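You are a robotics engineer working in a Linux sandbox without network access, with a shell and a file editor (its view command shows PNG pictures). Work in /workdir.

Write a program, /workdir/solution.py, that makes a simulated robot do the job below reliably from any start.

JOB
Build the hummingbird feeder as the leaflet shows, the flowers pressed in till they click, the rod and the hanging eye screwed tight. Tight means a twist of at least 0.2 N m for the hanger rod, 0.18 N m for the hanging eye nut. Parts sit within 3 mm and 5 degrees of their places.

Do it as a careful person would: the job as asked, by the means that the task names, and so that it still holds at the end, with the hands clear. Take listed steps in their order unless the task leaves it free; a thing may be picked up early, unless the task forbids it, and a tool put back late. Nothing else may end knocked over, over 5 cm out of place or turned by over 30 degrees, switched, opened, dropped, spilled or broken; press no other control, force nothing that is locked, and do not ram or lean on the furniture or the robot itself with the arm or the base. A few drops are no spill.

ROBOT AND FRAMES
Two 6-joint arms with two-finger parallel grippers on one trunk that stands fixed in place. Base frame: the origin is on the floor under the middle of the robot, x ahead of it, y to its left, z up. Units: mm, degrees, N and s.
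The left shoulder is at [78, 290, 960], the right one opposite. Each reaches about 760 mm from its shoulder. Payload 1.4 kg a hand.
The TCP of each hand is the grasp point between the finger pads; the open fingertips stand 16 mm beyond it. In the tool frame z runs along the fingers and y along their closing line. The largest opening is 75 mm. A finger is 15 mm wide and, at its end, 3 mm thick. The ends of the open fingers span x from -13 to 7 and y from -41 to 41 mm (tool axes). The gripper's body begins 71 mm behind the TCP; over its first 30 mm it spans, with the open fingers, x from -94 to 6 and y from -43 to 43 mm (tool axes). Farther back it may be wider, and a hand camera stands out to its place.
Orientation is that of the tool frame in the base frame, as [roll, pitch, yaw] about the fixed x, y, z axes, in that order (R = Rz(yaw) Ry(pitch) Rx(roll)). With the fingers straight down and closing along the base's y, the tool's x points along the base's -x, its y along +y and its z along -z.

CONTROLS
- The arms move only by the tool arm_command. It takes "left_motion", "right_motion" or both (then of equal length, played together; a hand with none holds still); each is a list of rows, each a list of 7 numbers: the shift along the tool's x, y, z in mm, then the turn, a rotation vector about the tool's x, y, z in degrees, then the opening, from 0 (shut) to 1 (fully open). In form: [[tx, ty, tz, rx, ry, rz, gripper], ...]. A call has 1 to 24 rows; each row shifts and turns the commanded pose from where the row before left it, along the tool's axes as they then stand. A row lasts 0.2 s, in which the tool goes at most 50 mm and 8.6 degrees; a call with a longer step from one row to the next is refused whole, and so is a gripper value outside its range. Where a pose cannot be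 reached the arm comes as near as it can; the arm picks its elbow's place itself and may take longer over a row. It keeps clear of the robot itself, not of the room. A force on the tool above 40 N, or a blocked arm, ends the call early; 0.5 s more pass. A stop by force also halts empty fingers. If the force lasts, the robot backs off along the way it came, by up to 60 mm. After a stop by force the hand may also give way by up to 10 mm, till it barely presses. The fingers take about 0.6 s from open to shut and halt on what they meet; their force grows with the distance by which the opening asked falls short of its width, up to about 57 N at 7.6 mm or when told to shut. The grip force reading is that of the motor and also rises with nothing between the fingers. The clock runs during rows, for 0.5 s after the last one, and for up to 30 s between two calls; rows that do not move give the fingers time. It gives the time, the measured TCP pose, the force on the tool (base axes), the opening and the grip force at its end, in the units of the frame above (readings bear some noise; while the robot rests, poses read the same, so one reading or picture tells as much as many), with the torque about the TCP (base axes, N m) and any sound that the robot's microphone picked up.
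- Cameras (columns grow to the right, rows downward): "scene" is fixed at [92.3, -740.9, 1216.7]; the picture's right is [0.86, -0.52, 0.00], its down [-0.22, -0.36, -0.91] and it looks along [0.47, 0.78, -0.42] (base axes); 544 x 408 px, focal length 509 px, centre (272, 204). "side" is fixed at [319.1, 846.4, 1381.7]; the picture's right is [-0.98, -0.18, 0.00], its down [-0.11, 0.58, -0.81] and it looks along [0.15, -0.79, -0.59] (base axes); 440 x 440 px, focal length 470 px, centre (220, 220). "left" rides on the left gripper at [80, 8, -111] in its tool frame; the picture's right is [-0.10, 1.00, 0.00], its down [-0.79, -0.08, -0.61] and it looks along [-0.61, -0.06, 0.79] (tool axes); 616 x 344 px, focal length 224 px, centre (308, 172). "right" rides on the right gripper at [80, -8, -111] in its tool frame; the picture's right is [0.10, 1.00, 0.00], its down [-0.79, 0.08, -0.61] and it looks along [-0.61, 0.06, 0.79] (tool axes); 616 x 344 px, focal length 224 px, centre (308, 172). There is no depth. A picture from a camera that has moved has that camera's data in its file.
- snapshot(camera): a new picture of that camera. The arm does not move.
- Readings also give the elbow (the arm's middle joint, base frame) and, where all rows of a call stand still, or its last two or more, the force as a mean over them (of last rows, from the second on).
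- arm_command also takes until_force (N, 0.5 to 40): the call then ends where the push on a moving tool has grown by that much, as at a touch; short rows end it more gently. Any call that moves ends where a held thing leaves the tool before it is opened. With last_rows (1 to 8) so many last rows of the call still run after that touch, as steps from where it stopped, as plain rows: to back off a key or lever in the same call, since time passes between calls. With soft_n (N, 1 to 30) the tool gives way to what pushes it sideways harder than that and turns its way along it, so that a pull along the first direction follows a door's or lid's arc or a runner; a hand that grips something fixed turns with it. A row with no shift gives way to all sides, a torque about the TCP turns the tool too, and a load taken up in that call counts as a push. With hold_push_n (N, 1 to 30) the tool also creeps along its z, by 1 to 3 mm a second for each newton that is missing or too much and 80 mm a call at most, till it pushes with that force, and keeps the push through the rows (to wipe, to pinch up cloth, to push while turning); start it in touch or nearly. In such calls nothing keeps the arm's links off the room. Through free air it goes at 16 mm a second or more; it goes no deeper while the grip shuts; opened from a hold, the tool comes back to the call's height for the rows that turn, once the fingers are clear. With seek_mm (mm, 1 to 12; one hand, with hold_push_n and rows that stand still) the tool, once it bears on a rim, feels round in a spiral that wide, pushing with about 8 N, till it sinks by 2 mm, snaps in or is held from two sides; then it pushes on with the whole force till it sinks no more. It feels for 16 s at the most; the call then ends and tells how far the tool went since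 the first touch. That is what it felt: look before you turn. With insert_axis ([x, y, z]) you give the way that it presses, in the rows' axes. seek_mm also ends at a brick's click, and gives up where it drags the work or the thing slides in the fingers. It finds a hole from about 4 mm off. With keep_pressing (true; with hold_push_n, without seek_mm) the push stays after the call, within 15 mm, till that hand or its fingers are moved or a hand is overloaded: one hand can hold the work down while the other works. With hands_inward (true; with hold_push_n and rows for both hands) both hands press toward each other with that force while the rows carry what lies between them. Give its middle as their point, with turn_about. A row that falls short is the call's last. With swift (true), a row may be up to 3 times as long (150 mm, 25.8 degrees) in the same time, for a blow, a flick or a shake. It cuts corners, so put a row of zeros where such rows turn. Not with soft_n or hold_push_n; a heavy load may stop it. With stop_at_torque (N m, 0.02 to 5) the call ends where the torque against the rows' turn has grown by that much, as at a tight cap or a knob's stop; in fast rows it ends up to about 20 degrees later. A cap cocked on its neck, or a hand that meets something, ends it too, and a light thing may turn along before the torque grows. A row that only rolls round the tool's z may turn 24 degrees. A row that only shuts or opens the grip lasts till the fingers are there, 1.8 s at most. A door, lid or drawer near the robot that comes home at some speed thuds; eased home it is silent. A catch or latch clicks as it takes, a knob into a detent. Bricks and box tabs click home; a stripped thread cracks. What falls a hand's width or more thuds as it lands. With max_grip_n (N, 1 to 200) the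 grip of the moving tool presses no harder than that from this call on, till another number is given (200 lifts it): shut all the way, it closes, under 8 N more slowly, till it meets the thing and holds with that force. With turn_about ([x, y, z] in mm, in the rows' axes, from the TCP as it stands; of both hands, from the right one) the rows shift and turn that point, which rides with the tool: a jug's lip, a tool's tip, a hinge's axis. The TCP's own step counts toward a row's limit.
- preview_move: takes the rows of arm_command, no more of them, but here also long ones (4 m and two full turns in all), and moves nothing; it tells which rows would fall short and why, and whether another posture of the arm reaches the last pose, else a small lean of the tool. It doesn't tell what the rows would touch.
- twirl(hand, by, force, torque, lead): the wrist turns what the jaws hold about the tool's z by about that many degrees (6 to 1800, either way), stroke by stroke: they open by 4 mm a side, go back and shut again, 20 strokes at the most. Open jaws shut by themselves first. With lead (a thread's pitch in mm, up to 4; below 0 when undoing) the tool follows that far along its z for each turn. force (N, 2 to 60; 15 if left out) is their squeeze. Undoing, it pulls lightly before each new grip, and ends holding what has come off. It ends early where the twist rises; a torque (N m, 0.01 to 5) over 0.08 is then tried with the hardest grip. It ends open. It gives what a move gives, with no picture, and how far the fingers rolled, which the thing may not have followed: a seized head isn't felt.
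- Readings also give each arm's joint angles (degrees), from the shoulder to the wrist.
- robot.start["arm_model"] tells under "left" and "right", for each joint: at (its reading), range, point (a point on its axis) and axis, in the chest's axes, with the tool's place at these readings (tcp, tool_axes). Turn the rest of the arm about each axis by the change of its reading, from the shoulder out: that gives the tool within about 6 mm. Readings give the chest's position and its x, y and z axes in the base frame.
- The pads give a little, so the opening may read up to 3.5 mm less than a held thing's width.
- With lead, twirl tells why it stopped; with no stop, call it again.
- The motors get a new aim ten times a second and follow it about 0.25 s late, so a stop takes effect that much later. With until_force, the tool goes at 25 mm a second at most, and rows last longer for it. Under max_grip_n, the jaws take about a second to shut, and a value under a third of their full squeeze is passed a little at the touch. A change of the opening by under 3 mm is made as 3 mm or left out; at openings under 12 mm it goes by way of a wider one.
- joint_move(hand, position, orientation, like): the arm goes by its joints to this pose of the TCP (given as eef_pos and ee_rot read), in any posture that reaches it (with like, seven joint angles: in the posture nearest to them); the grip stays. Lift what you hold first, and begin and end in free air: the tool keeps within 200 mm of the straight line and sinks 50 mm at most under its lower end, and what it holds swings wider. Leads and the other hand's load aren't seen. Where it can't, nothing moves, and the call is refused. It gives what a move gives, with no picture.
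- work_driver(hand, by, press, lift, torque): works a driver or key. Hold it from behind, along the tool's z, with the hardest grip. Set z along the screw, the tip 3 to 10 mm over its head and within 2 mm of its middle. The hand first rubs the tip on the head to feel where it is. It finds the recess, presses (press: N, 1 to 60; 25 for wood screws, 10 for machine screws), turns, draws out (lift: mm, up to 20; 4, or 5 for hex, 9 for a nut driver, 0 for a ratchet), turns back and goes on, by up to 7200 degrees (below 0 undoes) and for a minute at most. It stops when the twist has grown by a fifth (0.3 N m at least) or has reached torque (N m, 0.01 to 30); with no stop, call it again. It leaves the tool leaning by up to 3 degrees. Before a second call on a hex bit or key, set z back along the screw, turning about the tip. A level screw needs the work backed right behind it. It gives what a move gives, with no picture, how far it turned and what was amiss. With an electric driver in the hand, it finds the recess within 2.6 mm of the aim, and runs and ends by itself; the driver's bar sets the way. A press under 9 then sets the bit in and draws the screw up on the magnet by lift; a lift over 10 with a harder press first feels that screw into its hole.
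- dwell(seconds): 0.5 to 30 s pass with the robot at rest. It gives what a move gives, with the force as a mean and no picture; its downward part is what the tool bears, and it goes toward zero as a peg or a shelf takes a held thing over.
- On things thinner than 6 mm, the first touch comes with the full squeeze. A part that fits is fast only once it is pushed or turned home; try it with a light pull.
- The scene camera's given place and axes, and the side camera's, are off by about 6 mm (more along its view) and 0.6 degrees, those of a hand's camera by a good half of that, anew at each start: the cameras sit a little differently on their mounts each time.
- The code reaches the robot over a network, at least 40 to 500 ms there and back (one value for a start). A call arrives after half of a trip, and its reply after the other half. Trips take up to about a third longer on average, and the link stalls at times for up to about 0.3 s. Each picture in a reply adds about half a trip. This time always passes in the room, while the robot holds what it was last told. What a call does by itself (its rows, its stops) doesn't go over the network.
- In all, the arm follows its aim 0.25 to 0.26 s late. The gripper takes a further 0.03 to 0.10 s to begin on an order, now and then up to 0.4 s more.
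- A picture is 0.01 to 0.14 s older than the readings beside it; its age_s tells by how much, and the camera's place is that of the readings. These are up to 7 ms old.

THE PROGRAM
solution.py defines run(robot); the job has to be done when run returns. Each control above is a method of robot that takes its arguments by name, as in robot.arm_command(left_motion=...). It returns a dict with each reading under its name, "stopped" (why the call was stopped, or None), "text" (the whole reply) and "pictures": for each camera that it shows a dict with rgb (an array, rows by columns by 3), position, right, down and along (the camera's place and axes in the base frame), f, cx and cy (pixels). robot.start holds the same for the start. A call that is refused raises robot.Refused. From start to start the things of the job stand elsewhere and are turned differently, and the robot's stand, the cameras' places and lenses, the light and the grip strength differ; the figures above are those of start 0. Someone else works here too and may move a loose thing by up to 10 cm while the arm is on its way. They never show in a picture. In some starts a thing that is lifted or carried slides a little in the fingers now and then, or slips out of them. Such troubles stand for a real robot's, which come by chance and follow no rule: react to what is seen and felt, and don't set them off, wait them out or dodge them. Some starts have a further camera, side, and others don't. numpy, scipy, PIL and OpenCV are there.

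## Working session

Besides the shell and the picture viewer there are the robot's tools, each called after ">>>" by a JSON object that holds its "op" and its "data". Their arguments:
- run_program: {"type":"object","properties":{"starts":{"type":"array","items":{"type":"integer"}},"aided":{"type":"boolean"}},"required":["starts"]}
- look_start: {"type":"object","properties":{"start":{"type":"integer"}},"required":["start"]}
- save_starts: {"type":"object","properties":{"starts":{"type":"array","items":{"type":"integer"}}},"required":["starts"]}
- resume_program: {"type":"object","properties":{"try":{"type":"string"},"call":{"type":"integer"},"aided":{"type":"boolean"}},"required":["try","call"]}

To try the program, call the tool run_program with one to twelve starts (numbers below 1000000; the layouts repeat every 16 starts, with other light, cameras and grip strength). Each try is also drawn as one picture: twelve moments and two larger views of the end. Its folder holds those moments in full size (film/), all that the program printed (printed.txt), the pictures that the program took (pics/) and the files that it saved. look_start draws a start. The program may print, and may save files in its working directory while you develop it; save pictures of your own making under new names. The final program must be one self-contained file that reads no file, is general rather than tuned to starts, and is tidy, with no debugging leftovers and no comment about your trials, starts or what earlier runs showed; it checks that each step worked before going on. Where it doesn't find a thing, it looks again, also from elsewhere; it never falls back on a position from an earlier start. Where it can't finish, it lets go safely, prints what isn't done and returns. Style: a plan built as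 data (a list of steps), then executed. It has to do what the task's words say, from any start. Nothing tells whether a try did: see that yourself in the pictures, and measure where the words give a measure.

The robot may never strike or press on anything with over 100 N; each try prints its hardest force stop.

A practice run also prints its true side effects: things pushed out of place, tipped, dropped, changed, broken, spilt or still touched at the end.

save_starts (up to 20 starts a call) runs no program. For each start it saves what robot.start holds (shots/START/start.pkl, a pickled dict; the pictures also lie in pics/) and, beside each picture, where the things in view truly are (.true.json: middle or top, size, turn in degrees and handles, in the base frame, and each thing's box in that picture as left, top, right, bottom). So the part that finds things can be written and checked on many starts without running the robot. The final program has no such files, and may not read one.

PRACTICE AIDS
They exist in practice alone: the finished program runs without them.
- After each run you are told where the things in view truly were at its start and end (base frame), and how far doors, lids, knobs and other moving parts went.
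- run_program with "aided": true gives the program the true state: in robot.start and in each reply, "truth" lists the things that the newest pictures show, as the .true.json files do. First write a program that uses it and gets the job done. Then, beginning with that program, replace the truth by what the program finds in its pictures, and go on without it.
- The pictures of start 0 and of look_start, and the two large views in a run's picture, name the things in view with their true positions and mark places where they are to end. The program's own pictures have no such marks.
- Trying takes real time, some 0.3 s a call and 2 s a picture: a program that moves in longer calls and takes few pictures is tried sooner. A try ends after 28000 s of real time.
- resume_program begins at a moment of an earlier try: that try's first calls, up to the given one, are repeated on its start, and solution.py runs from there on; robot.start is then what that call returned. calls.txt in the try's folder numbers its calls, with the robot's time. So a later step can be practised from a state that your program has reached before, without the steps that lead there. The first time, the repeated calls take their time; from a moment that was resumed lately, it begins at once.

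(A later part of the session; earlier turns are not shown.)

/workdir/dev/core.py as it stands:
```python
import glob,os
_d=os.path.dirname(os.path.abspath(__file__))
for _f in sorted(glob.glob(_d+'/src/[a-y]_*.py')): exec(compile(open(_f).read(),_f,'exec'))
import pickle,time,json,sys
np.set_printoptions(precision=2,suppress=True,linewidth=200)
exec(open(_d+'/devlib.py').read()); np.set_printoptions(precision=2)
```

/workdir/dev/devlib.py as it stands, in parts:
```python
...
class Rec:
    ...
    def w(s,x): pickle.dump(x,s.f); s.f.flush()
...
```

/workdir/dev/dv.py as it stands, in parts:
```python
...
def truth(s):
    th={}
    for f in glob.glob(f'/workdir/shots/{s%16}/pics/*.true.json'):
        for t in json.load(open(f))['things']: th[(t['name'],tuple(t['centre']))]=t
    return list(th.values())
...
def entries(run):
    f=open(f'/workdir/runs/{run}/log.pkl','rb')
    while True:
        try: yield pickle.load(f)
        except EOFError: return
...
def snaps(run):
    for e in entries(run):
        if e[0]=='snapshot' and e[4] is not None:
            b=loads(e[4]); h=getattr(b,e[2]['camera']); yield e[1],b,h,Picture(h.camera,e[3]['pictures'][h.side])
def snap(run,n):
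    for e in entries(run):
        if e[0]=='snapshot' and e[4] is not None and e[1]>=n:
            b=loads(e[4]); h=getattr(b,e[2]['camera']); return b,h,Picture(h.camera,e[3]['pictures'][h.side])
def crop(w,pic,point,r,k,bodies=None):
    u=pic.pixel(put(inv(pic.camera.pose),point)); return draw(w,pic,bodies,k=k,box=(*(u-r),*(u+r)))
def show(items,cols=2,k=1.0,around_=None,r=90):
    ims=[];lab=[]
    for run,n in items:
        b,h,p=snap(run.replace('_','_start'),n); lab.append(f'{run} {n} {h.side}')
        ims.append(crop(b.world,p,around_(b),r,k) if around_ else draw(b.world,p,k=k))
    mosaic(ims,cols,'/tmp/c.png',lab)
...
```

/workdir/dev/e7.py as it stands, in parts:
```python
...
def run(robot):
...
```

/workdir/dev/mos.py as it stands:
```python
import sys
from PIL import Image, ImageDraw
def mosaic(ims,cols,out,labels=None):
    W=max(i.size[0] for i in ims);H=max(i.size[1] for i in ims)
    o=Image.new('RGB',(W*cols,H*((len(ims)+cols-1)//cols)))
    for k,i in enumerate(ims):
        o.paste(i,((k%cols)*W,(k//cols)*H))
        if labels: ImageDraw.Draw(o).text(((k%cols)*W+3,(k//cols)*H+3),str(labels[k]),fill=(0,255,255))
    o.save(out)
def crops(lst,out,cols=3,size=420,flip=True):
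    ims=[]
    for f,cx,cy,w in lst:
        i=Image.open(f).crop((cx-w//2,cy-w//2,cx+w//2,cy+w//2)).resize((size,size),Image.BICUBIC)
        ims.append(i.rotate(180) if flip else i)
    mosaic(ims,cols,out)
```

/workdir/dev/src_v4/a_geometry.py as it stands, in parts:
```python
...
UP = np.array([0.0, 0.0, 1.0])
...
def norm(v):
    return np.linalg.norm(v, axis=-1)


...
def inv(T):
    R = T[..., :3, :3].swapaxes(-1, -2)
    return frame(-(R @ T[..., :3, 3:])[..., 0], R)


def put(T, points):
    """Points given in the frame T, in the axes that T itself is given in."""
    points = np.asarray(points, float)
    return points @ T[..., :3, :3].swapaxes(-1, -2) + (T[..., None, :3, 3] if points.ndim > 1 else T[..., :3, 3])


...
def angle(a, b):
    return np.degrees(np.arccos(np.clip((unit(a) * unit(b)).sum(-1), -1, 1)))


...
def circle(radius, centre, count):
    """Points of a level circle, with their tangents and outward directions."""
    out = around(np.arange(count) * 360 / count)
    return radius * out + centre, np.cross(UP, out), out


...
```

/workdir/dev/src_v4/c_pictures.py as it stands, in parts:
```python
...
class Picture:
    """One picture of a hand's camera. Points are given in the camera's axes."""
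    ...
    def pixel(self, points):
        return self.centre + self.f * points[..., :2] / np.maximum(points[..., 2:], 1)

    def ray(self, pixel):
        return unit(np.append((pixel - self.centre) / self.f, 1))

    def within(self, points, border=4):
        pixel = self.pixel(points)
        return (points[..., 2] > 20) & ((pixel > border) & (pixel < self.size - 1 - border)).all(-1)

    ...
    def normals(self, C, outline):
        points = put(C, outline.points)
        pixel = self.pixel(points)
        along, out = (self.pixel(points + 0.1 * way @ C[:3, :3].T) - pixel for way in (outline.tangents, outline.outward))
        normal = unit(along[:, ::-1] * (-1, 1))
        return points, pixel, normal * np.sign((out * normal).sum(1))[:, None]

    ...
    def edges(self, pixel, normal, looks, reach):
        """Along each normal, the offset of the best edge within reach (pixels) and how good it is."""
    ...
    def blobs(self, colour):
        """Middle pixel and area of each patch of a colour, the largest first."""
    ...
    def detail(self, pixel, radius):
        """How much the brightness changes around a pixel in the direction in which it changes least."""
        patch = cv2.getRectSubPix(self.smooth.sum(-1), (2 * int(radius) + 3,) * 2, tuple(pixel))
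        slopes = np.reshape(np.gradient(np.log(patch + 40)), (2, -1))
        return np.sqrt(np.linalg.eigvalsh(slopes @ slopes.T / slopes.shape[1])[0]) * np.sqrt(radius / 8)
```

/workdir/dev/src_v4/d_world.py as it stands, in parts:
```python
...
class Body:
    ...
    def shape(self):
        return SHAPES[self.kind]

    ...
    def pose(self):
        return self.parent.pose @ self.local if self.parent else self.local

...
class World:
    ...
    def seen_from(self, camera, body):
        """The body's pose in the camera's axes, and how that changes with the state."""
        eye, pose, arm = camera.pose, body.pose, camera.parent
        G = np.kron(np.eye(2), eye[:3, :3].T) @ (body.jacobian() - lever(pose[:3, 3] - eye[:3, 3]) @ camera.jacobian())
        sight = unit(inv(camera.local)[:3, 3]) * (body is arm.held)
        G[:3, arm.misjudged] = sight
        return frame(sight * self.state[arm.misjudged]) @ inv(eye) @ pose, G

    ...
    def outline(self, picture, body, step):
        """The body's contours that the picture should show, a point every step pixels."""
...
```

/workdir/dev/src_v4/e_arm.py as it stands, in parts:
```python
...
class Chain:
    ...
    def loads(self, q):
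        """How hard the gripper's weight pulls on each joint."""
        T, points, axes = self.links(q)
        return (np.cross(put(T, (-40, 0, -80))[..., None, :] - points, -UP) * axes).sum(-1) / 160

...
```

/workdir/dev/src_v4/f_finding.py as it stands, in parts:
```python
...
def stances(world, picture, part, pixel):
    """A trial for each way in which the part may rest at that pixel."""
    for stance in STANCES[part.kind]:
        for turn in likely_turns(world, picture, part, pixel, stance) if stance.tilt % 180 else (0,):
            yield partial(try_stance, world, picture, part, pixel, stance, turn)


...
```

View /tmp/c.png

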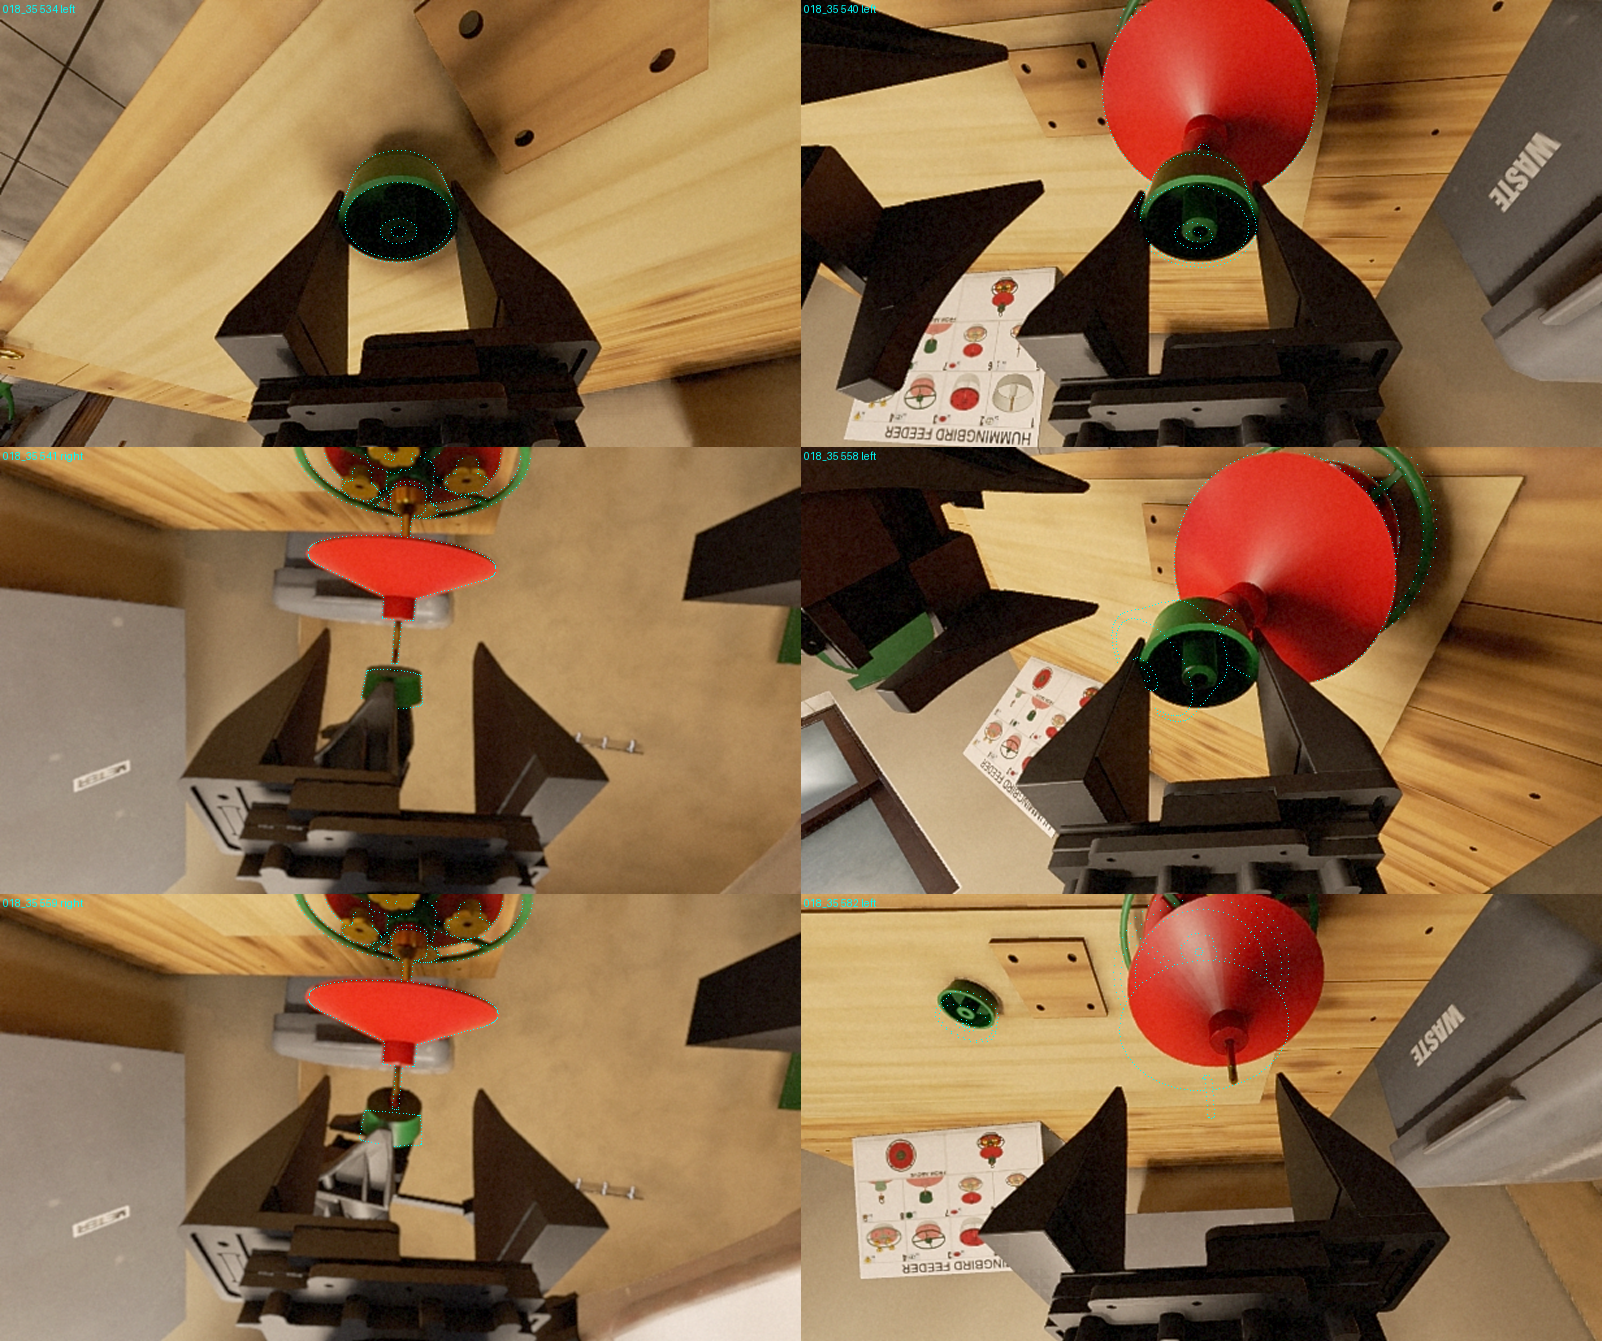

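```bash
cd /workdir/dev; rm -f /tmp/c.png; python3 - <<'E'
from dv import *
def edgeview(run,n,name,k=5,r=60):
    b,h,p=snap(run.replace('_','_start'),n); w=b.world; part=b.parts[name]
    o,sh=w.outline(p,part,2.5); C,G=w.seen_from(p.camera,part)
    P,pix,nor=p.normals(C,o); off,m=p.edges(pix,nor,o.looks,2)
    print(run,n,'shown',round(sh,2),{l:(int((o.looks==l).sum()),round(float(m[o.looks==l].mean()),2)) for l in set(o.looks)})
    im=cv2.resize((255*(p.rgb/255)**.6).astype(np.uint8),None,fx=k,fy=k,interpolation=cv2.INTER_CUBIC)
    for q,mm,of,nn in zip(pix,m,off,nor):
        cv2.circle(im,tuple(((q+of*nn+.5)*k).astype(int).tolist()),2,(int(255*(1-mm)),int(255*mm),255*int(mm<.05)),-1)
    u=p.pixel(put(inv(p.camera.pose),put(part.pose,part.shape.middle)))
    return Image.fromarray(im).crop([int(v*k) for v in (*(u-r),*(u+r))])
ims=[edgeview('018_35',n,'cup') for n in (534,538,540)]
for s in (34,39,43):
    L=[l for l in open(f'/workdir/runs/018_start{s}/log.txt') if 'took cup' in l]
    n=int(L[-1][1:].split()[0]); ims.append(edgeview(f'018_{s}',n+3,'cup'))
mosaic(ims,3,'/tmp/c.png')
E
for s in 32 34 35 38 39 40 42 43 44 45 46 47; do echo $s $(grep "study.* cup" /workdir/runs/018_start$s/log.txt | tail -22 | awk '{print substr($5,1,1) $7}' | tr '\n' ' '); done
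```

```text
018_35 534 shown 0.89 {np.str_('any'): (132, 0.39), np.str_('green'): (99, 0.54)}
018_35 538 shown 0.81 {np.str_('green'): (59, 0.5)}
018_35 540 shown 0.92 {np.str_('any'): (129, 0.44), np.str_('green'): (113, 0.19)}
018_34 505 shown 0.89 {np.str_('any'): (127, 0.57), np.str_('green'): (93, 0.45)}
018_39 571 shown 0.87 {np.str_('any'): (127, 0.6), np.str_('green'): (89, 0.64)}
018_43 472 shown 0.87 {np.str_('any'): (124, 0.58), np.str_('green'): (88, 0.48)}
32 l0.71 r0.94 l0.55 r0.81 l0.56 r0.88 l0.53 r0.83 l0.53 r0.76 l0.55 r0.78 l0.48 r0.83 l0.52 r0.83 l0.5 r0.78 l0.52 r0.83 l0.42 r0.86
34 l0.51 r0.72 l0.56 r0.69 l0.52 r0.68 l0.52 r0.63 l0.55 r0.74 l0.54 r0.68 l0.55 r0.8 l0.54 r0.74 l0.54 r0.72 l0.52 r0.75 l0.5 r0.72
35 l0.7 l0.66 l0.37 l0.0 r0.53 l0.0 r0.63 l0.0 r0.46 l0.0 r0.49 l0.0 r0.4 l0.0 r0.41 l0.0 r0.35 l0.0 r0.0 l0.0 r0.0 l0.0
38 l0.55 r0.87 l0.5 r0.89 l0.51 r0.85 l0.43 r0.85 l0.42 r0.9 l0.42 r0.89 l0.47 r0.93 l0.47 r0.87 l0.43 r0.88 l0.48 r0.86 l0.41 r0.87
39 l0.74 r0.79 l0.57 r0.81 l0.55 r0.8 l0.54 r0.76 l0.55 r0.72 l0.54 r0.79 l0.48 r0.82 l0.51 r0.75 l0.52 r0.81 l0.51 r0.8 l0.53 r0.77
40 r0.72 l0.63 r0.71 l0.71 r0.71 l0.68 r0.77 l0.68 r0.96 l0.0 r0.0 l0.0 l0.75 r0.76 l0.0 r0.0 l0.0 r0.0 l0.71 r0.68 l0.69 r0.93
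42 l0.61 r0.64 l0.64 r0.62 l0.66 r0.58 l0.63 r0.6 l0.61 r0.62 l0.66 r0.53 l0.62 r0.66 l0.73 r0.64 l0.63 r0.56 l0.63 r0.58 l0.68 r0.67
43 l0.6 r0.79 l0.58 r0.84 l0.57 r0.84 l0.61 r0.85 l0.59 r0.83 l0.56 r0.75 l0.53 r0.79 l0.57 r0.83 l0.56 r0.94 l0.56 r0.91 l0.59 r0.89
44 l0.55 r0.69 l0.58 r0.54 l0.49 r0.74 l0.8 r0.81 l0.5 r0.85 l0.49 r0.77 l0.51 r0.79 l0.48 r0.75 l0.49 r0.87 l0.49 r0.82 l0.51 r0.81
45 l0.67 r0.81 l0.65 r0.87 l0.65 r0.82 l0.66 r0.86 l0.65 r0.74 l0.66 r0.69 l0.64 r0.71 l0.63 r0.86 l0.61 r0.83 l0.63 r0.68 l0.69 r0.89
46 r0.65 l0.68 l0.59 l0.7 r0.73 l0.7 l0.6 r0.63 l0.7 l0.59 l0.7 r0.74 l0.7 l0.62 r0.68 l0.7 l0.59 l0.7 r0.78 l0.7 l0.62 r0.69
47 l0.47 r0.91 l0.5 r0.73 l0.47 r0.81 l0.48 r0.8 l0.49 r0.8 l0.47 r0.9 l0.46 r0.86 l0.47 r0.9 l0.5 r0.79 l0.44 r0.9 l0.49 r0.86
```

View /tmp/c.png

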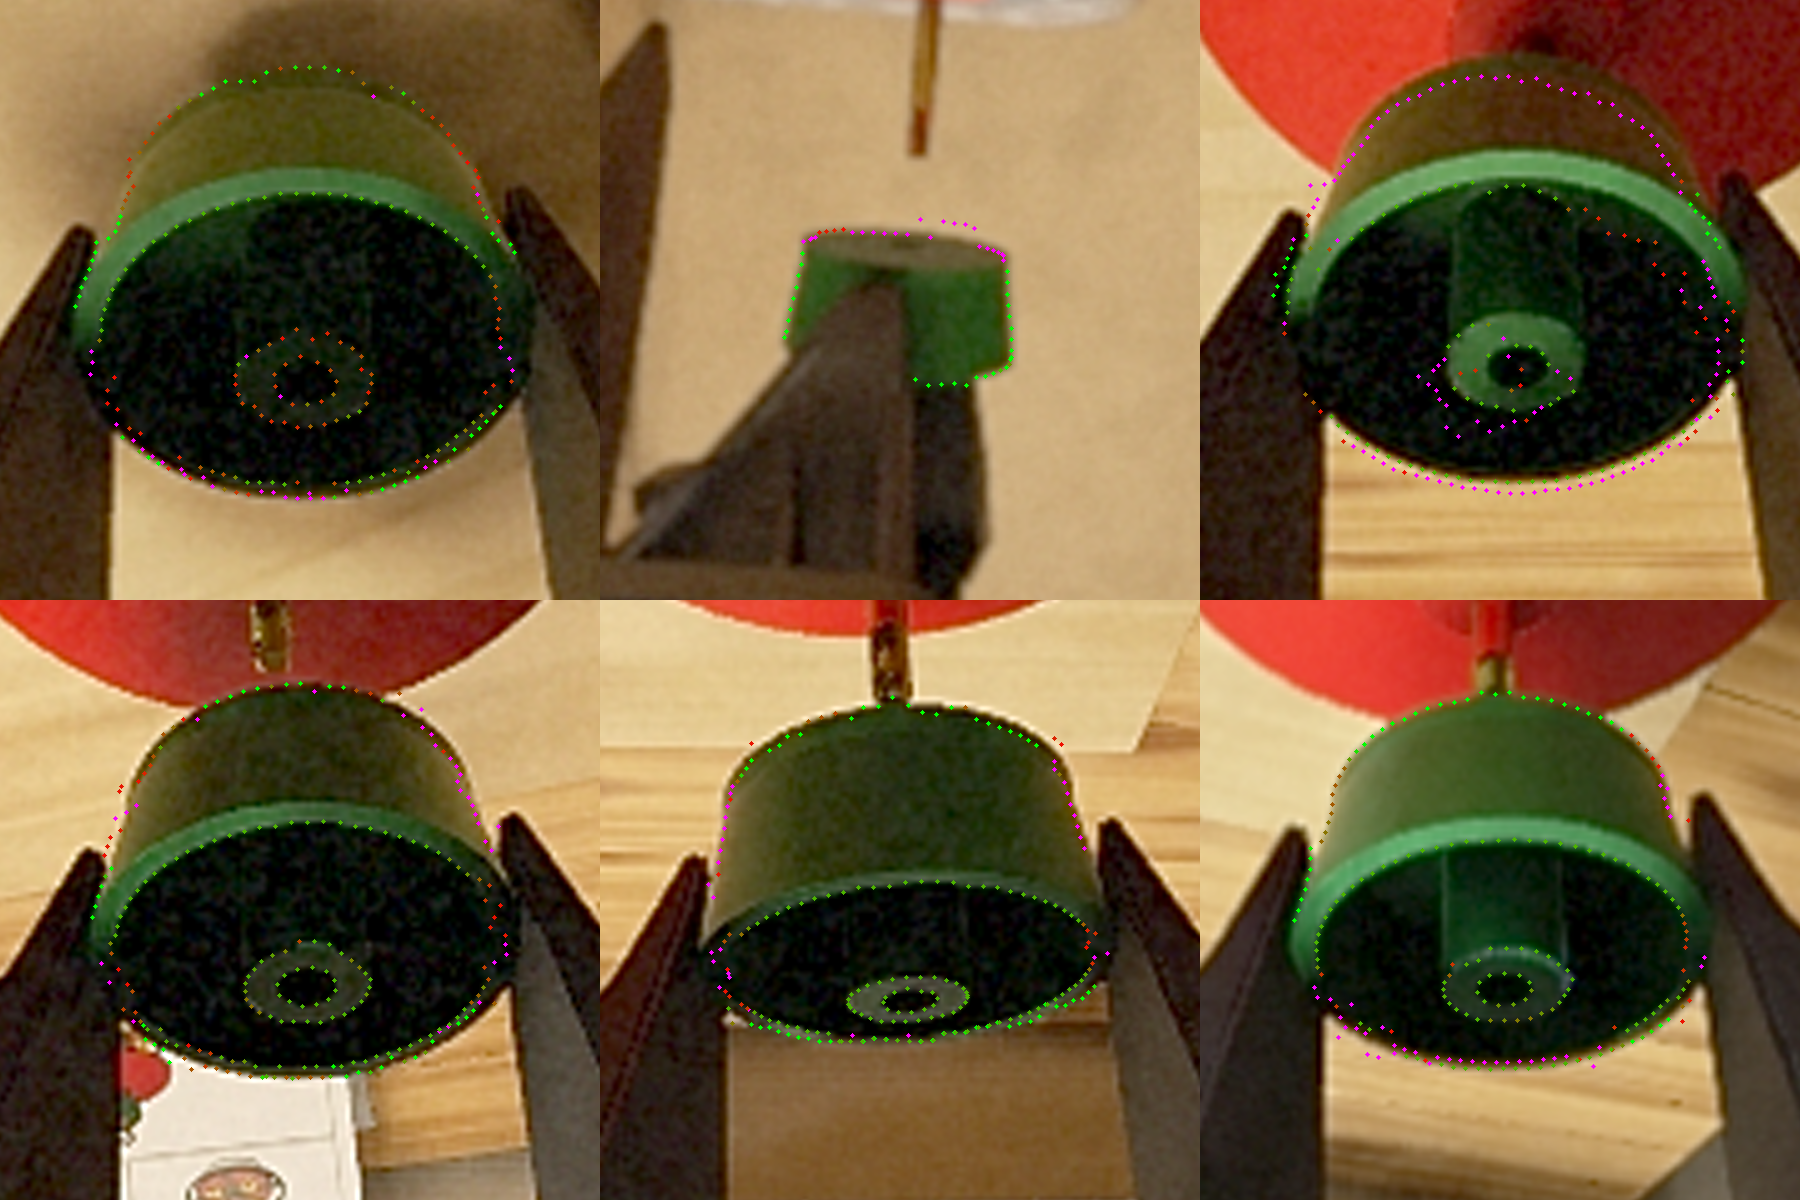

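```bash
cd /workdir/dev; grep -n "STEP\|TROUBLE" /workdir/runs/018_start46/log.txt | tail -14; grep -n "nut" /workdir/runs/018_start46/log.txt | head -20; python3 - <<'E'
from dv import *
for e in entries('018_start46'):
    if e[0]=='snapshot' and e[4] is not None and (e[1]<30 or e[1]>560):
        b=loads(e[4]); h=getattr(b,e[2]['camera']); p=Picture(h.camera,e[3]['pictures'][h.side])
        P=put(inv(h.camera.pose),np.array([449,-412,747.]))
        if p.within(P) and norm(P)<520: print(e[1],h.side,p.pixel(P).round(),round(norm(P)),b.parts['nut'].known,b.parts['nut'].sure)
E
```

```text
274:[176 253] TROUBLE Could not press in flower 3: the flower is not where it was.
388:[249 365] STEP press in flower 3 True
480:[310 458] STEP press in flower 4 True
563:[369 543] STEP start the hanger rod on its thread True
699:[489 790] STEP screw the hanger rod tight True
794:[531 844] STEP slide the rain roof onto the rod True
885:[586 934] STEP slide the ant moat onto the rod True
937:[620 997] TROUBLE Could not start the hanging eye on its thread: the nut is nowhere to be seen.
994:[657 1066] TROUBLE Could not start the hanging eye on its thread: the nut is nowhere to be seen.
1051:[694 1135] TROUBLE Could not start the hanging eye on its thread: the nut is nowhere to be seen.
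1106:[731 1205] TROUBLE Could not start the hanging eye on its thread: the nut is nowhere to be seen.
1163:[768 1276] TROUBLE Could not start the hanging eye on its thread: the nut is nowhere to be seen.
1221:[807 1352] TROUBLE Could not start the hanging eye on its thread: the nut is nowhere to be seen.
1225:[811 1361] STEP start the hanging eye on its thread False
20:[10 21]       . study right nut 0.39
31:[12 24]       . study left nut 0.0
163:[112 161]       . study left nut 0.51
215:[143 206]       . study left nut 0.65
267:[174 249]       . study left nut 0.52
283:[184 266]       . study left nut 0.48
289:[186 269]       . study left nut 0.0
304:[192 279]       . study left nut 0.53
315:[198 287]       . study left nut 0.62
322:[200 291]       . study left nut 0.64
338:[217 323]       . study left nut 0.4
392:[251 369]       . study left nut 0.0
412:[269 404]       . study right nut 0.0
702:[491 794]       . study left nut 0.0
797:[533 848]       . study right nut 0.0
814:[553 883]       . study right nut 0.0
888:[589 942]     confirm nut 0.0 [672.7, 96.2, 738.0] 0.0
890:[591 945]     confirm nut 0.0 [672.7, 96.2, 738.0] 0.0
892:[593 948]     confirm nut 0.0 [672.7, 96.2, 738.0] 0.0
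911:[609 975]       . study left nut 0.0
6 right [221. 130.] 437 True True
24 left [170. 220.] 511 True True
27 left [165. 221.] 505 True True
564 left [101. 242.] 491 True False
599 right [222. 128.] 432 True False
601 right [317.  85.] 255 True False
616 right [287.  18.] 326 True False
620 right [60. 67.] 515 True False
634 right [221. 128.] 431 True False
636 right [317.  80.] 256 True False
653 right [287.  21.] 326 True False
657 right [63. 66.] 513 True False
673 right [221. 128.] 432 True False
675 right [318.  82.] 257 True False
690 right [287.  21.] 326 True False
694 right [61. 66.] 514 True False
708 right [222. 129.] 429 True False
710 right [318.  80.] 257 True False
727 right [285.  18.] 326 True False
731 right [63. 68.] 514 True False
747 right [221. 128.] 431 True False
749 right [318.  79.] 255 True False
764 right [286.  18.] 327 True False
768 right [61. 67.] 514 True False
784 right [221. 130.] 431 True False
786 right [315.  79.] 258 True False
803 right [289.  22.] 325 True False
807 right [59. 70.] 517 True False
```

```bash
cd /workdir/dev; rm -f /tmp/c.png; python3 - <<'E'
from dv import *
ims=[]
for n,pt in ((6,(449,-412,747)),(601,(449,-412,747)),(616,(449,-412,747)),(589,(672.7,96.2,745)),(112,(672.7,96.2,745)),(4,(672.7,96.2,745))):
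    b,h,p=snap('018_start46',n); w=b.world; P=np.array(pt,float)
    print(n,b.parts['nut'].known,b.parts['nut'].place)
    ims.append(crop(w,p,P,60,4).resize((480,480)))
    if n in (6,601,616):
        u=p.pixel(put(inv(p.camera.pose),P)); nut=b.parts['nut']
        for pixel,area in p.blobs('brass'):
            if norm(pixel-u)<25:
                d=norm(P-p.camera.place); print('  blob',pixel,area,area*(d/p.f)**2*p.ray(pixel)[2]**3,p.detail(pixel,14*p.f/d))
                for t in stances(w,p,nut,pixel):
                    s=w.state.copy(),w.spread.copy(); q=t(); print('    ',t.args[-2].tilt,t.args[-1],round(q,2),nut.place,angle(nut.pose[:3,2],UP).round()); w.state,w.spread=s
print([ (t['centre'],t['tilt'],t['yaw']) for t in truth(46) if 'nut' in t['name']])
mosaic(ims,3,'/tmp/c.png')
E
```

```text
6 True [669.92 107.05 744.44]
  blob [232.44 136.59] 254 800.5257163528288 0.1367378697544386
     90 180.0 0.57 [ 456.75 -413.7   753.97] 91.0
     90 0.0 0.26 [ 451.51 -379.91  753.16] 91.0
     0 0 0.26 [ 454.14 -417.81  741.65] 4.0
     112 0.0 0.21 [ 475.39 -375.17  754.07] 102.0
     112 135.0 0.43 [ 453.24 -411.93  755.95] 117.0
601 True [672.69  96.21 738.  ]
  blob [303.19  80.28] 598 619.0668361115775 0.15266627953367407
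     90 180.0 0.63 [ 439.91 -440.44  754.05] 94.0
     90 135.0 0.43 [ 422.14 -435.37  756.07] 94.0
     0 0 0.39 [ 441.99 -418.73  742.58] 1.0
     112 165.0 0.5 [ 438.19 -438.73  756.67] 112.0
     112 120.0 0.36 [ 427.59 -432.52  753.22] 108.0
616 True [672.59  96.23 738.04]
  blob [270.07  11.07] 383 426.1507501874665 0.154096707800914
     90 180.0 0.29 [ 442.04 -438.98  752.02] 79.0
     90 135.0 0.3 [ 424.26 -434.06  755.4 ] 91.0
     0 0 0.38 [ 429.71 -414.77  743.25] 1.0
     112 165.0 0.41 [ 440.89 -438.53  754.96] 112.0
     112 345.0 0.18 [ 440.98 -421.81  757.48] 118.0
  blob [291.05  18.03] 74 87.94639207309085 0.08706736384745785
     90 225.0 0.25 [ 446.46 -419.09  752.37] 83.0
     90 45.0 0.25 [ 436.62 -407.34  752.52] 103.0
     0 0 0.38 [ 429.91 -413.81  743.36] 2.0
     112 345.0 0.07 [ 440.47 -403.63  757.35] 127.0
     112 30.0 0.09 [ 435.01 -389.69  754.79] 113.0
589 True [672.69  96.21 738.02]
112 True [669.8   96.64 738.97]
4 False [0. 0. 0.]
[([449.0, -412.0, 747.0], 90, -178.0)]
```

View /tmp/c.png

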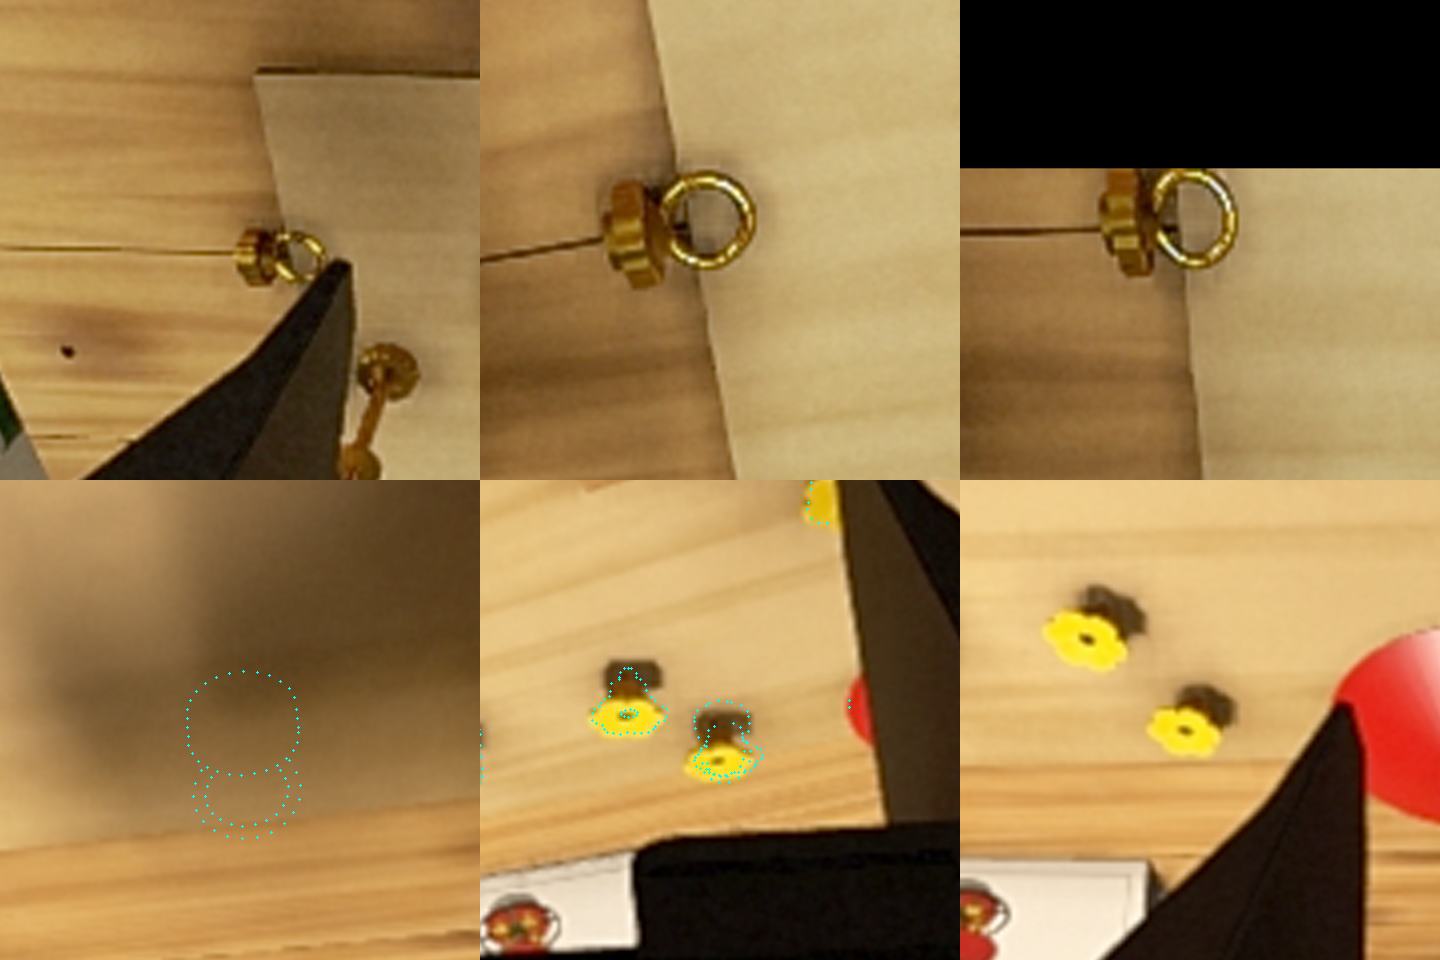

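```bash
cd /workdir/dev; grep -n "STEP\|TROUBLE" /workdir/runs/018_start38/log.txt | cut -c1-150 | tail -14; a=$(grep "STEP screw the hanger" /workdir/runs/018_start38/log.txt | sed 's/^\[\([0-9]*\).*/\1/'); ./lg 018_38 $a 9999 150 | grep -v "regain\|CHECK" | head -110
```

```text
106:[66 92] STEP put the cover on the basin True
123:[82 120] STEP make room around the feeder True
160:[112 159] STEP put the perch ring on the cover True
178:[130 193] STEP bring the feeder within easy reach True
269:[179 256] STEP press in flower 1 True
554:[320 410] STEP press in flower 2 True
628:[360 466] STEP press in flower 3 True
841:[467 588] STEP press in flower 4 True
908:[519 668] STEP start the hanger rod on its thread True
1010:[615 862] STEP screw the hanger rod tight True
1213:[707 966] TROUBLE Could not slide the rain roof onto the rod: the roof does not go in.
1284:[770 1076] STEP slide the rain roof onto the rod True
1407:[818 1148] STEP slide the ant moat onto the rod True
1722:    ok=carry_out(b,step); R0.mark(f'{i}'); R0.say('STEP',step.text,ok)
615 STEP screw the hanger rod tight True
618 confirm roof 0.98 [712.1,304.8,745.1] 0.08
618 fetch roof [712.1,304.8,745.1] ('left',(15.5),45)
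626 took roof 26.4 [0.5,0.2,0.1,-0.2,-0.1,-0.0]
633 aim 7.78 [2.6,-1.9,-0.1] tilt 0.47 rirororo
636 aim 6.38 [1.1,-0.5,-0.0] tilt 0.58 rirororo
639 aim 6.64 [-0.3,0.1,0.0] tilt 1.24 rirororo
643 dipped 5.1 aside 2.25 tilt 1.62 TRUE basin [470,359,779] yaw 92 tilt 1 | roof [8,17,198] yaw 4 tilt 3
647 nudged 4.7 aside 2.69 tilt 1.96 TRUE basin [471,359,778] yaw 92 tilt 0 | roof [8,17,197] yaw 4 tilt 3
651 aim 7.7 [-0.5,-0.6,0.0] tilt 0.05 rirororo
655 dipped 4.56 aside 5.01 tilt 0.57 TRUE basin [471,359,778] yaw 92 tilt 0 | roof [9,16,197] yaw 4 tilt 2
659 aim 8.48 [-0.2,-0.6,0.0] tilt 0.18 rirororo
663 dipped 3.68 aside 4.49 tilt 1.3 TRUE basin [472,359,778] yaw 92 tilt 0 | roof [9,15,197] yaw 5 tilt 3
667 nudged 3.01 aside 4.12 tilt 1.66 TRUE basin [472,359,778] yaw 92 tilt 0 | roof [8,14,196] yaw 5 tilt 3
671 aim 7.36 [-0.6,-1.5,0.0] tilt 0.63 rirororo
674 aim 6.49 [0.2,-0.2,-0.0] tilt 1.71 rirororo
678 dipped 0.81 aside 1.91 tilt 2.09 TRUE basin [472,359,778] yaw 92 tilt 0 | roof [1,9,196] yaw 8 tilt 4
682 nudged 0.74 aside 2.08 tilt 2.13 TRUE basin [472,359,778] yaw 92 tilt 0 | roof [1,9,196] yaw 8 tilt 3
686 aim 7.07 [0.7,0.8,-0.0] tilt 0.44 rirororo
690 dipped 0.67 aside 3.11 tilt 0.75 TRUE basin [472,359,778] yaw 92 tilt 0 | roof [5,8,196] yaw 10 tilt 2
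694 nudged 0.74 aside 3.36 tilt 0.75 TRUE basin [472,359,778] yaw 92 tilt 0 | roof [5,8,196] yaw 10 tilt 2
698 aim 7.33 [-0.2,0.4,0.0] tilt 0.37 rirororo
702 dipped 0.55 aside 1.78 tilt 1.09 TRUE basin [472,359,778] yaw 92 tilt 0 | roof [3,4,196] yaw 11 tilt 3
706 nudged 0.7 aside 1.77 tilt 1.13 TRUE basin [472,359,778] yaw 92 tilt 0 | roof [3,4,196] yaw 11 tilt 3
707 TROUBLE Could not slide the rain roof onto the rod: the roof does not go in.
723 confirm roof 0.97 [709.4,303.9,745.6] 0.25
723 fetch roof [709.4,303.9,744.8] ('left',(15.4),45)
723 relay roof left 4.31 2.28 [648.6,304.5,745.1] True
732 took roof 26.4 [0.6,-0.0,0.4,-0.2,-0.2,-0.4]
740 confirm roof 0.98 [649.1,307.8,748.5] 0.17
740 fetch roof [649.1,307.8,748.5] ('left',(2.3),30)
750 took roof 27.0 [-0.3,0.2,-1.3,-0.2,0.3,-0.2]
750 move left [461.2,358.7,1002.9] 30.02 spare -1.74 0
757 aim 9.3 [0.4,0.9,-0.0] tilt 0.33 ricorororo
761 dipped -5.12 aside 1.65 tilt 2.02 TRUE basin [472,360,778] yaw 92 tilt 0 | roof [0,1,190] yaw 53 tilt 2
762 lower 35.91 1.69
763 lower 19.78 1.7
764 lower 2.53 1.51
765 lower -1.19 1.34
770 released True -0.14 1.97 0.07 -0.04 True TRUE basin [473,360,778] yaw 92 tilt 0 | roof [0,0,137] yaw 54 tilt 0
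770 STEP slide the rain roof onto the rod True
773 confirm cup 0.73 [386.2,9.7,744.9] 0.04
773 fetch cup [386.2,9.7,744.9] ('left',(0.4),15)
782 took cup 52.2 [-4.5,0.0,-1.5,-0.0,-0.7,0.2]
789 aim 8.43 [0.6,0.5,-0.0] tilt 0.38 rorirocorocu
793 dipped -0.53 aside 1.07 tilt 1.31 TRUE basin [473,360,778] yaw 92 tilt 0 | cup [1,4,210] yaw -3 tilt 1
797 nudged -0.41 aside 0.96 tilt 1.32 TRUE basin [473,360,778] yaw 92 tilt 0 | cup [1,3,210] yaw -3 tilt 1
801 aim 8.21 [-0.4,-1.9,0.0] tilt 0.37 rorirocorocu
804 aim 7.56 [2.3,-0.9,-0.1] tilt 1.05 rorirocorocu
807 aim 7.68 [0.4,0.4,-0.0] tilt 1.39 rorirocorocu
811 dipped -4.19 aside 0.64 tilt 2.51 TRUE basin [473,360,778] yaw 92 tilt 0 | cup [0,1,206] yaw 3 tilt 2
812 lower 17.59 2.0
813 lower 0.07 2.32
818 released True -1.1 1.29 0.74 -0.08 True TRUE basin [473,360,778] yaw 92 tilt 0 | cup [0,1,173] yaw 2 tilt 0
818 STEP slide the ant moat onto the rod True
820 confirm nut 0.66 [420.2,-88.4,755.9] 89.33
820 fetch nut [420.2,-88.4,755.9] None
820 relay nut right 7.84 0.87 [513.6,88.0,745.4] True
829 took nut 23.4 [0.1,0.0,0.1,0.8,-0.6,-0.1]
838 confirm nut 1.0 [515.9,84.9,739.7] 0.36
838 fetch nut [515.8,84.9,739.6] ('left',(0.9),15)
846 took nut 24.9 [-0.4,0.1,-0.7,0.2,1.3,1.9]
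853 aim 10.19 [-0.1,0.3,0.0] tilt 1.8 rocurirocorocununu
857 dipped -0.37 aside 2.01 tilt 1.33 TRUE basin [473,360,778] yaw 92 tilt 0 | ring [0,0,47] yaw 2 tilt 0 | nut [3,3,215] yaw 166 tilt 2
861 nudged -0.32 aside 2.01 tilt 1.08 TRUE basin [473,360,778] yaw 92 tilt 0 | ring [0,0,47] yaw 2 tilt 0 | nut [3,3,215] yaw 166 tilt 2
869 pull 90.0 before 7.17 after 22.08 rose 13.44 False TRUE basin [473,360,778] yaw 92 tilt 0 | ring [0,0,47] yaw 2 tilt 0 | nut [6,-3,229] yaw 76 til
874 aim 7.9 [-1.4,0.7,0.1] tilt 3.0 rocurirorocununu
877 aim 7.53 [-0.2,0.3,0.0] tilt 2.86 rocurirorocununu
881 dipped -0.5 aside 0.93 tilt 2.67 TRUE basin [473,360,778] yaw 92 tilt 0 | ring [0,0,47] yaw 2 tilt 0 | nut [0,3,215] yaw 169 tilt 2
885 nudged -0.64 aside 0.88 tilt 2.08 TRUE basin [473,360,778] yaw 92 tilt 0 | ring [0,0,47] yaw 2 tilt 0 | nut [0,3,215] yaw 169 tilt 2
893 pull 97.5 before 7.5 after 22.23 rose 14.2 False TRUE basin [473,360,778] yaw 92 tilt 0 | ring [0,0,47] yaw 2 tilt 0 | nut [4,-1,230] yaw 71 tilt 
898 aim 7.81 [1.1,-1.6,-0.0] tilt 0.52 rocurirocorocununu
901 aim 8.27 [-0.1,-0.4,0.0] tilt 1.55 rocurirocorocununu
905 dipped -0.85 aside 2.56 tilt 5.54 TRUE basin [473,360,778] yaw 92 tilt 0 | ring [0,0,47] yaw 2 tilt 0 | nut [4,3,215] yaw 171 tilt 5
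909 nudged -0.95 aside 2.44 tilt 6.3 TRUE basin [473,360,778] yaw 92 tilt 0 | ring [0,0,47] yaw 2 tilt 0 | nut [4,3,215] yaw 171 tilt 5
917 pull 82.5 before 11.07 after 24.46 rose 13.84 False TRUE basin [473,360,778] yaw 92 tilt 0 | ring [0,0,47] yaw 2 tilt 0 | nut [6,-5,230] yaw 89 ti
922 aim 6.66 [-2.0,-1.8,0.1] tilt 2.11 rocurirocorocununu
925 aim 6.26 [0.8,2.3,-0.1] tilt 2.97 rocurirocorocununu
928 aim 5.95 [0.7,0.0,-0.0] tilt 2.81 rocurirocorocununu
932 dipped -1.12 aside 2.0 tilt 2.48 TRUE basin [473,360,778] yaw 92 tilt 0 | ring [0,0,47] yaw 2 tilt 0 | nut [-2,3,215] yaw 169 tilt 3
933 Traceback (most recent call last):
```

```bash
cd /workdir/dev; rm -f /tmp/c.png; python3 - <<'E'
from dv import *
show([('018_38',n) for n in (638,639,876,877)],2,1.4)
E
Q=1 ./lg 018_38 627 643 120 | head -50;  Q=1 ./lg 018_38 874 881 120 | grep study | awk '{print $1,$4,$5,$6}' | tr '\n' ';'
```

```text
627 . move right [429.9,238.2,934.6] 60.0 spare 37.81 0
630 . study left ring 0.0
630 . study left cover 0.0
630 . study left rod 0.0
630 . study right ring 0.0
630 . study right cover 0.35
630 . study right rod 0.71
630 . study left roof 0.79
630 . study right roof 0.97
633 . study left ring 0.0
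633 . study left cover 0.0
633 . study left rod 0.0
633 . study right ring 0.39
633 . study right cover 0.0
633 . study right rod 0.7
633 . study left roof 0.74
633 . study right roof 0.99
633 aim 7.78 [2.6,-1.9,-0.1] tilt 0.47 rirororo
634 . trim [0.0,0.0,0.0,-0.56,-0.74,0.0] [0.07,0.04,0.42,-0.8,-0.57,0.3]
636 . study left ring 0.0
636 . study left cover 0.0
636 . study left rod 0.0
636 . study right ring 0.41
636 . study right cover 0.0
636 . study right rod 0.72
636 . study left roof 0.77
636 . study right roof 0.99
636 aim 6.38 [1.1,-0.5,-0.0] tilt 0.58 rirororo
637 . trim [0.0,0.0,0.0,-0.27,0.0,0.83] [0.02,0.01,0.07,-0.42,-0.23,0.72]
639 . study left ring 0.0
639 . study left cover 0.0
639 . study left rod 0.0
639 . study right ring 0.41
639 . study right cover 0.0
639 . study right rod 0.71
639 . study left roof 0.79
639 . study right roof 0.99
639 aim 6.64 [-0.3,0.1,0.0] tilt 1.24 rirororo
642 . study left ring 0.0
642 . study left cover 0.0
642 . study left rod 0.0
642 . study right ring 0.37
642 . study right cover 0.0
642 . study right rod 0.73
642 . study left roof 0.81
642 . study right roof 0.99
643 dipped 5.1 aside 2.25 tilt 1.62 TRUE basin [470,359,779] yaw 92 tilt 1 | roof [8,17,198] yaw 4 tilt 3
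874 left ring 0.0;874 left roof 0.97;874 left cover 0.0;874 left rod 0.0;874 left cup 0.51;874 right ring 0.8;874 right roof 0.95;874 right cover 0.0;874 right rod 0.65;874 right cup 0.83;874 left nut 0.68;874 right nut 0.91;877 left ring 0.0;877 left roof 0.97;877 left cover 0.0;877 left rod 0.0;877 left cup 0.49;877 right ring 0.81;877 right roof 0.9;877 right cover 0.0;877 right rod 0.7;877 right cup 0.82;877 left nut 0.68;877 right nut 0.87;880 left ring 0.0;880 left roof 0.93;880 left cover 0.0;880 left rod 0.0;880 left cup 0.48;880 right ring 0.8;880 right roof 0.95;880 right cover 0.0;880 right rod 0.71;880 right cup 0.85;880 left nut 0.69;880 right nut 0.88;
```

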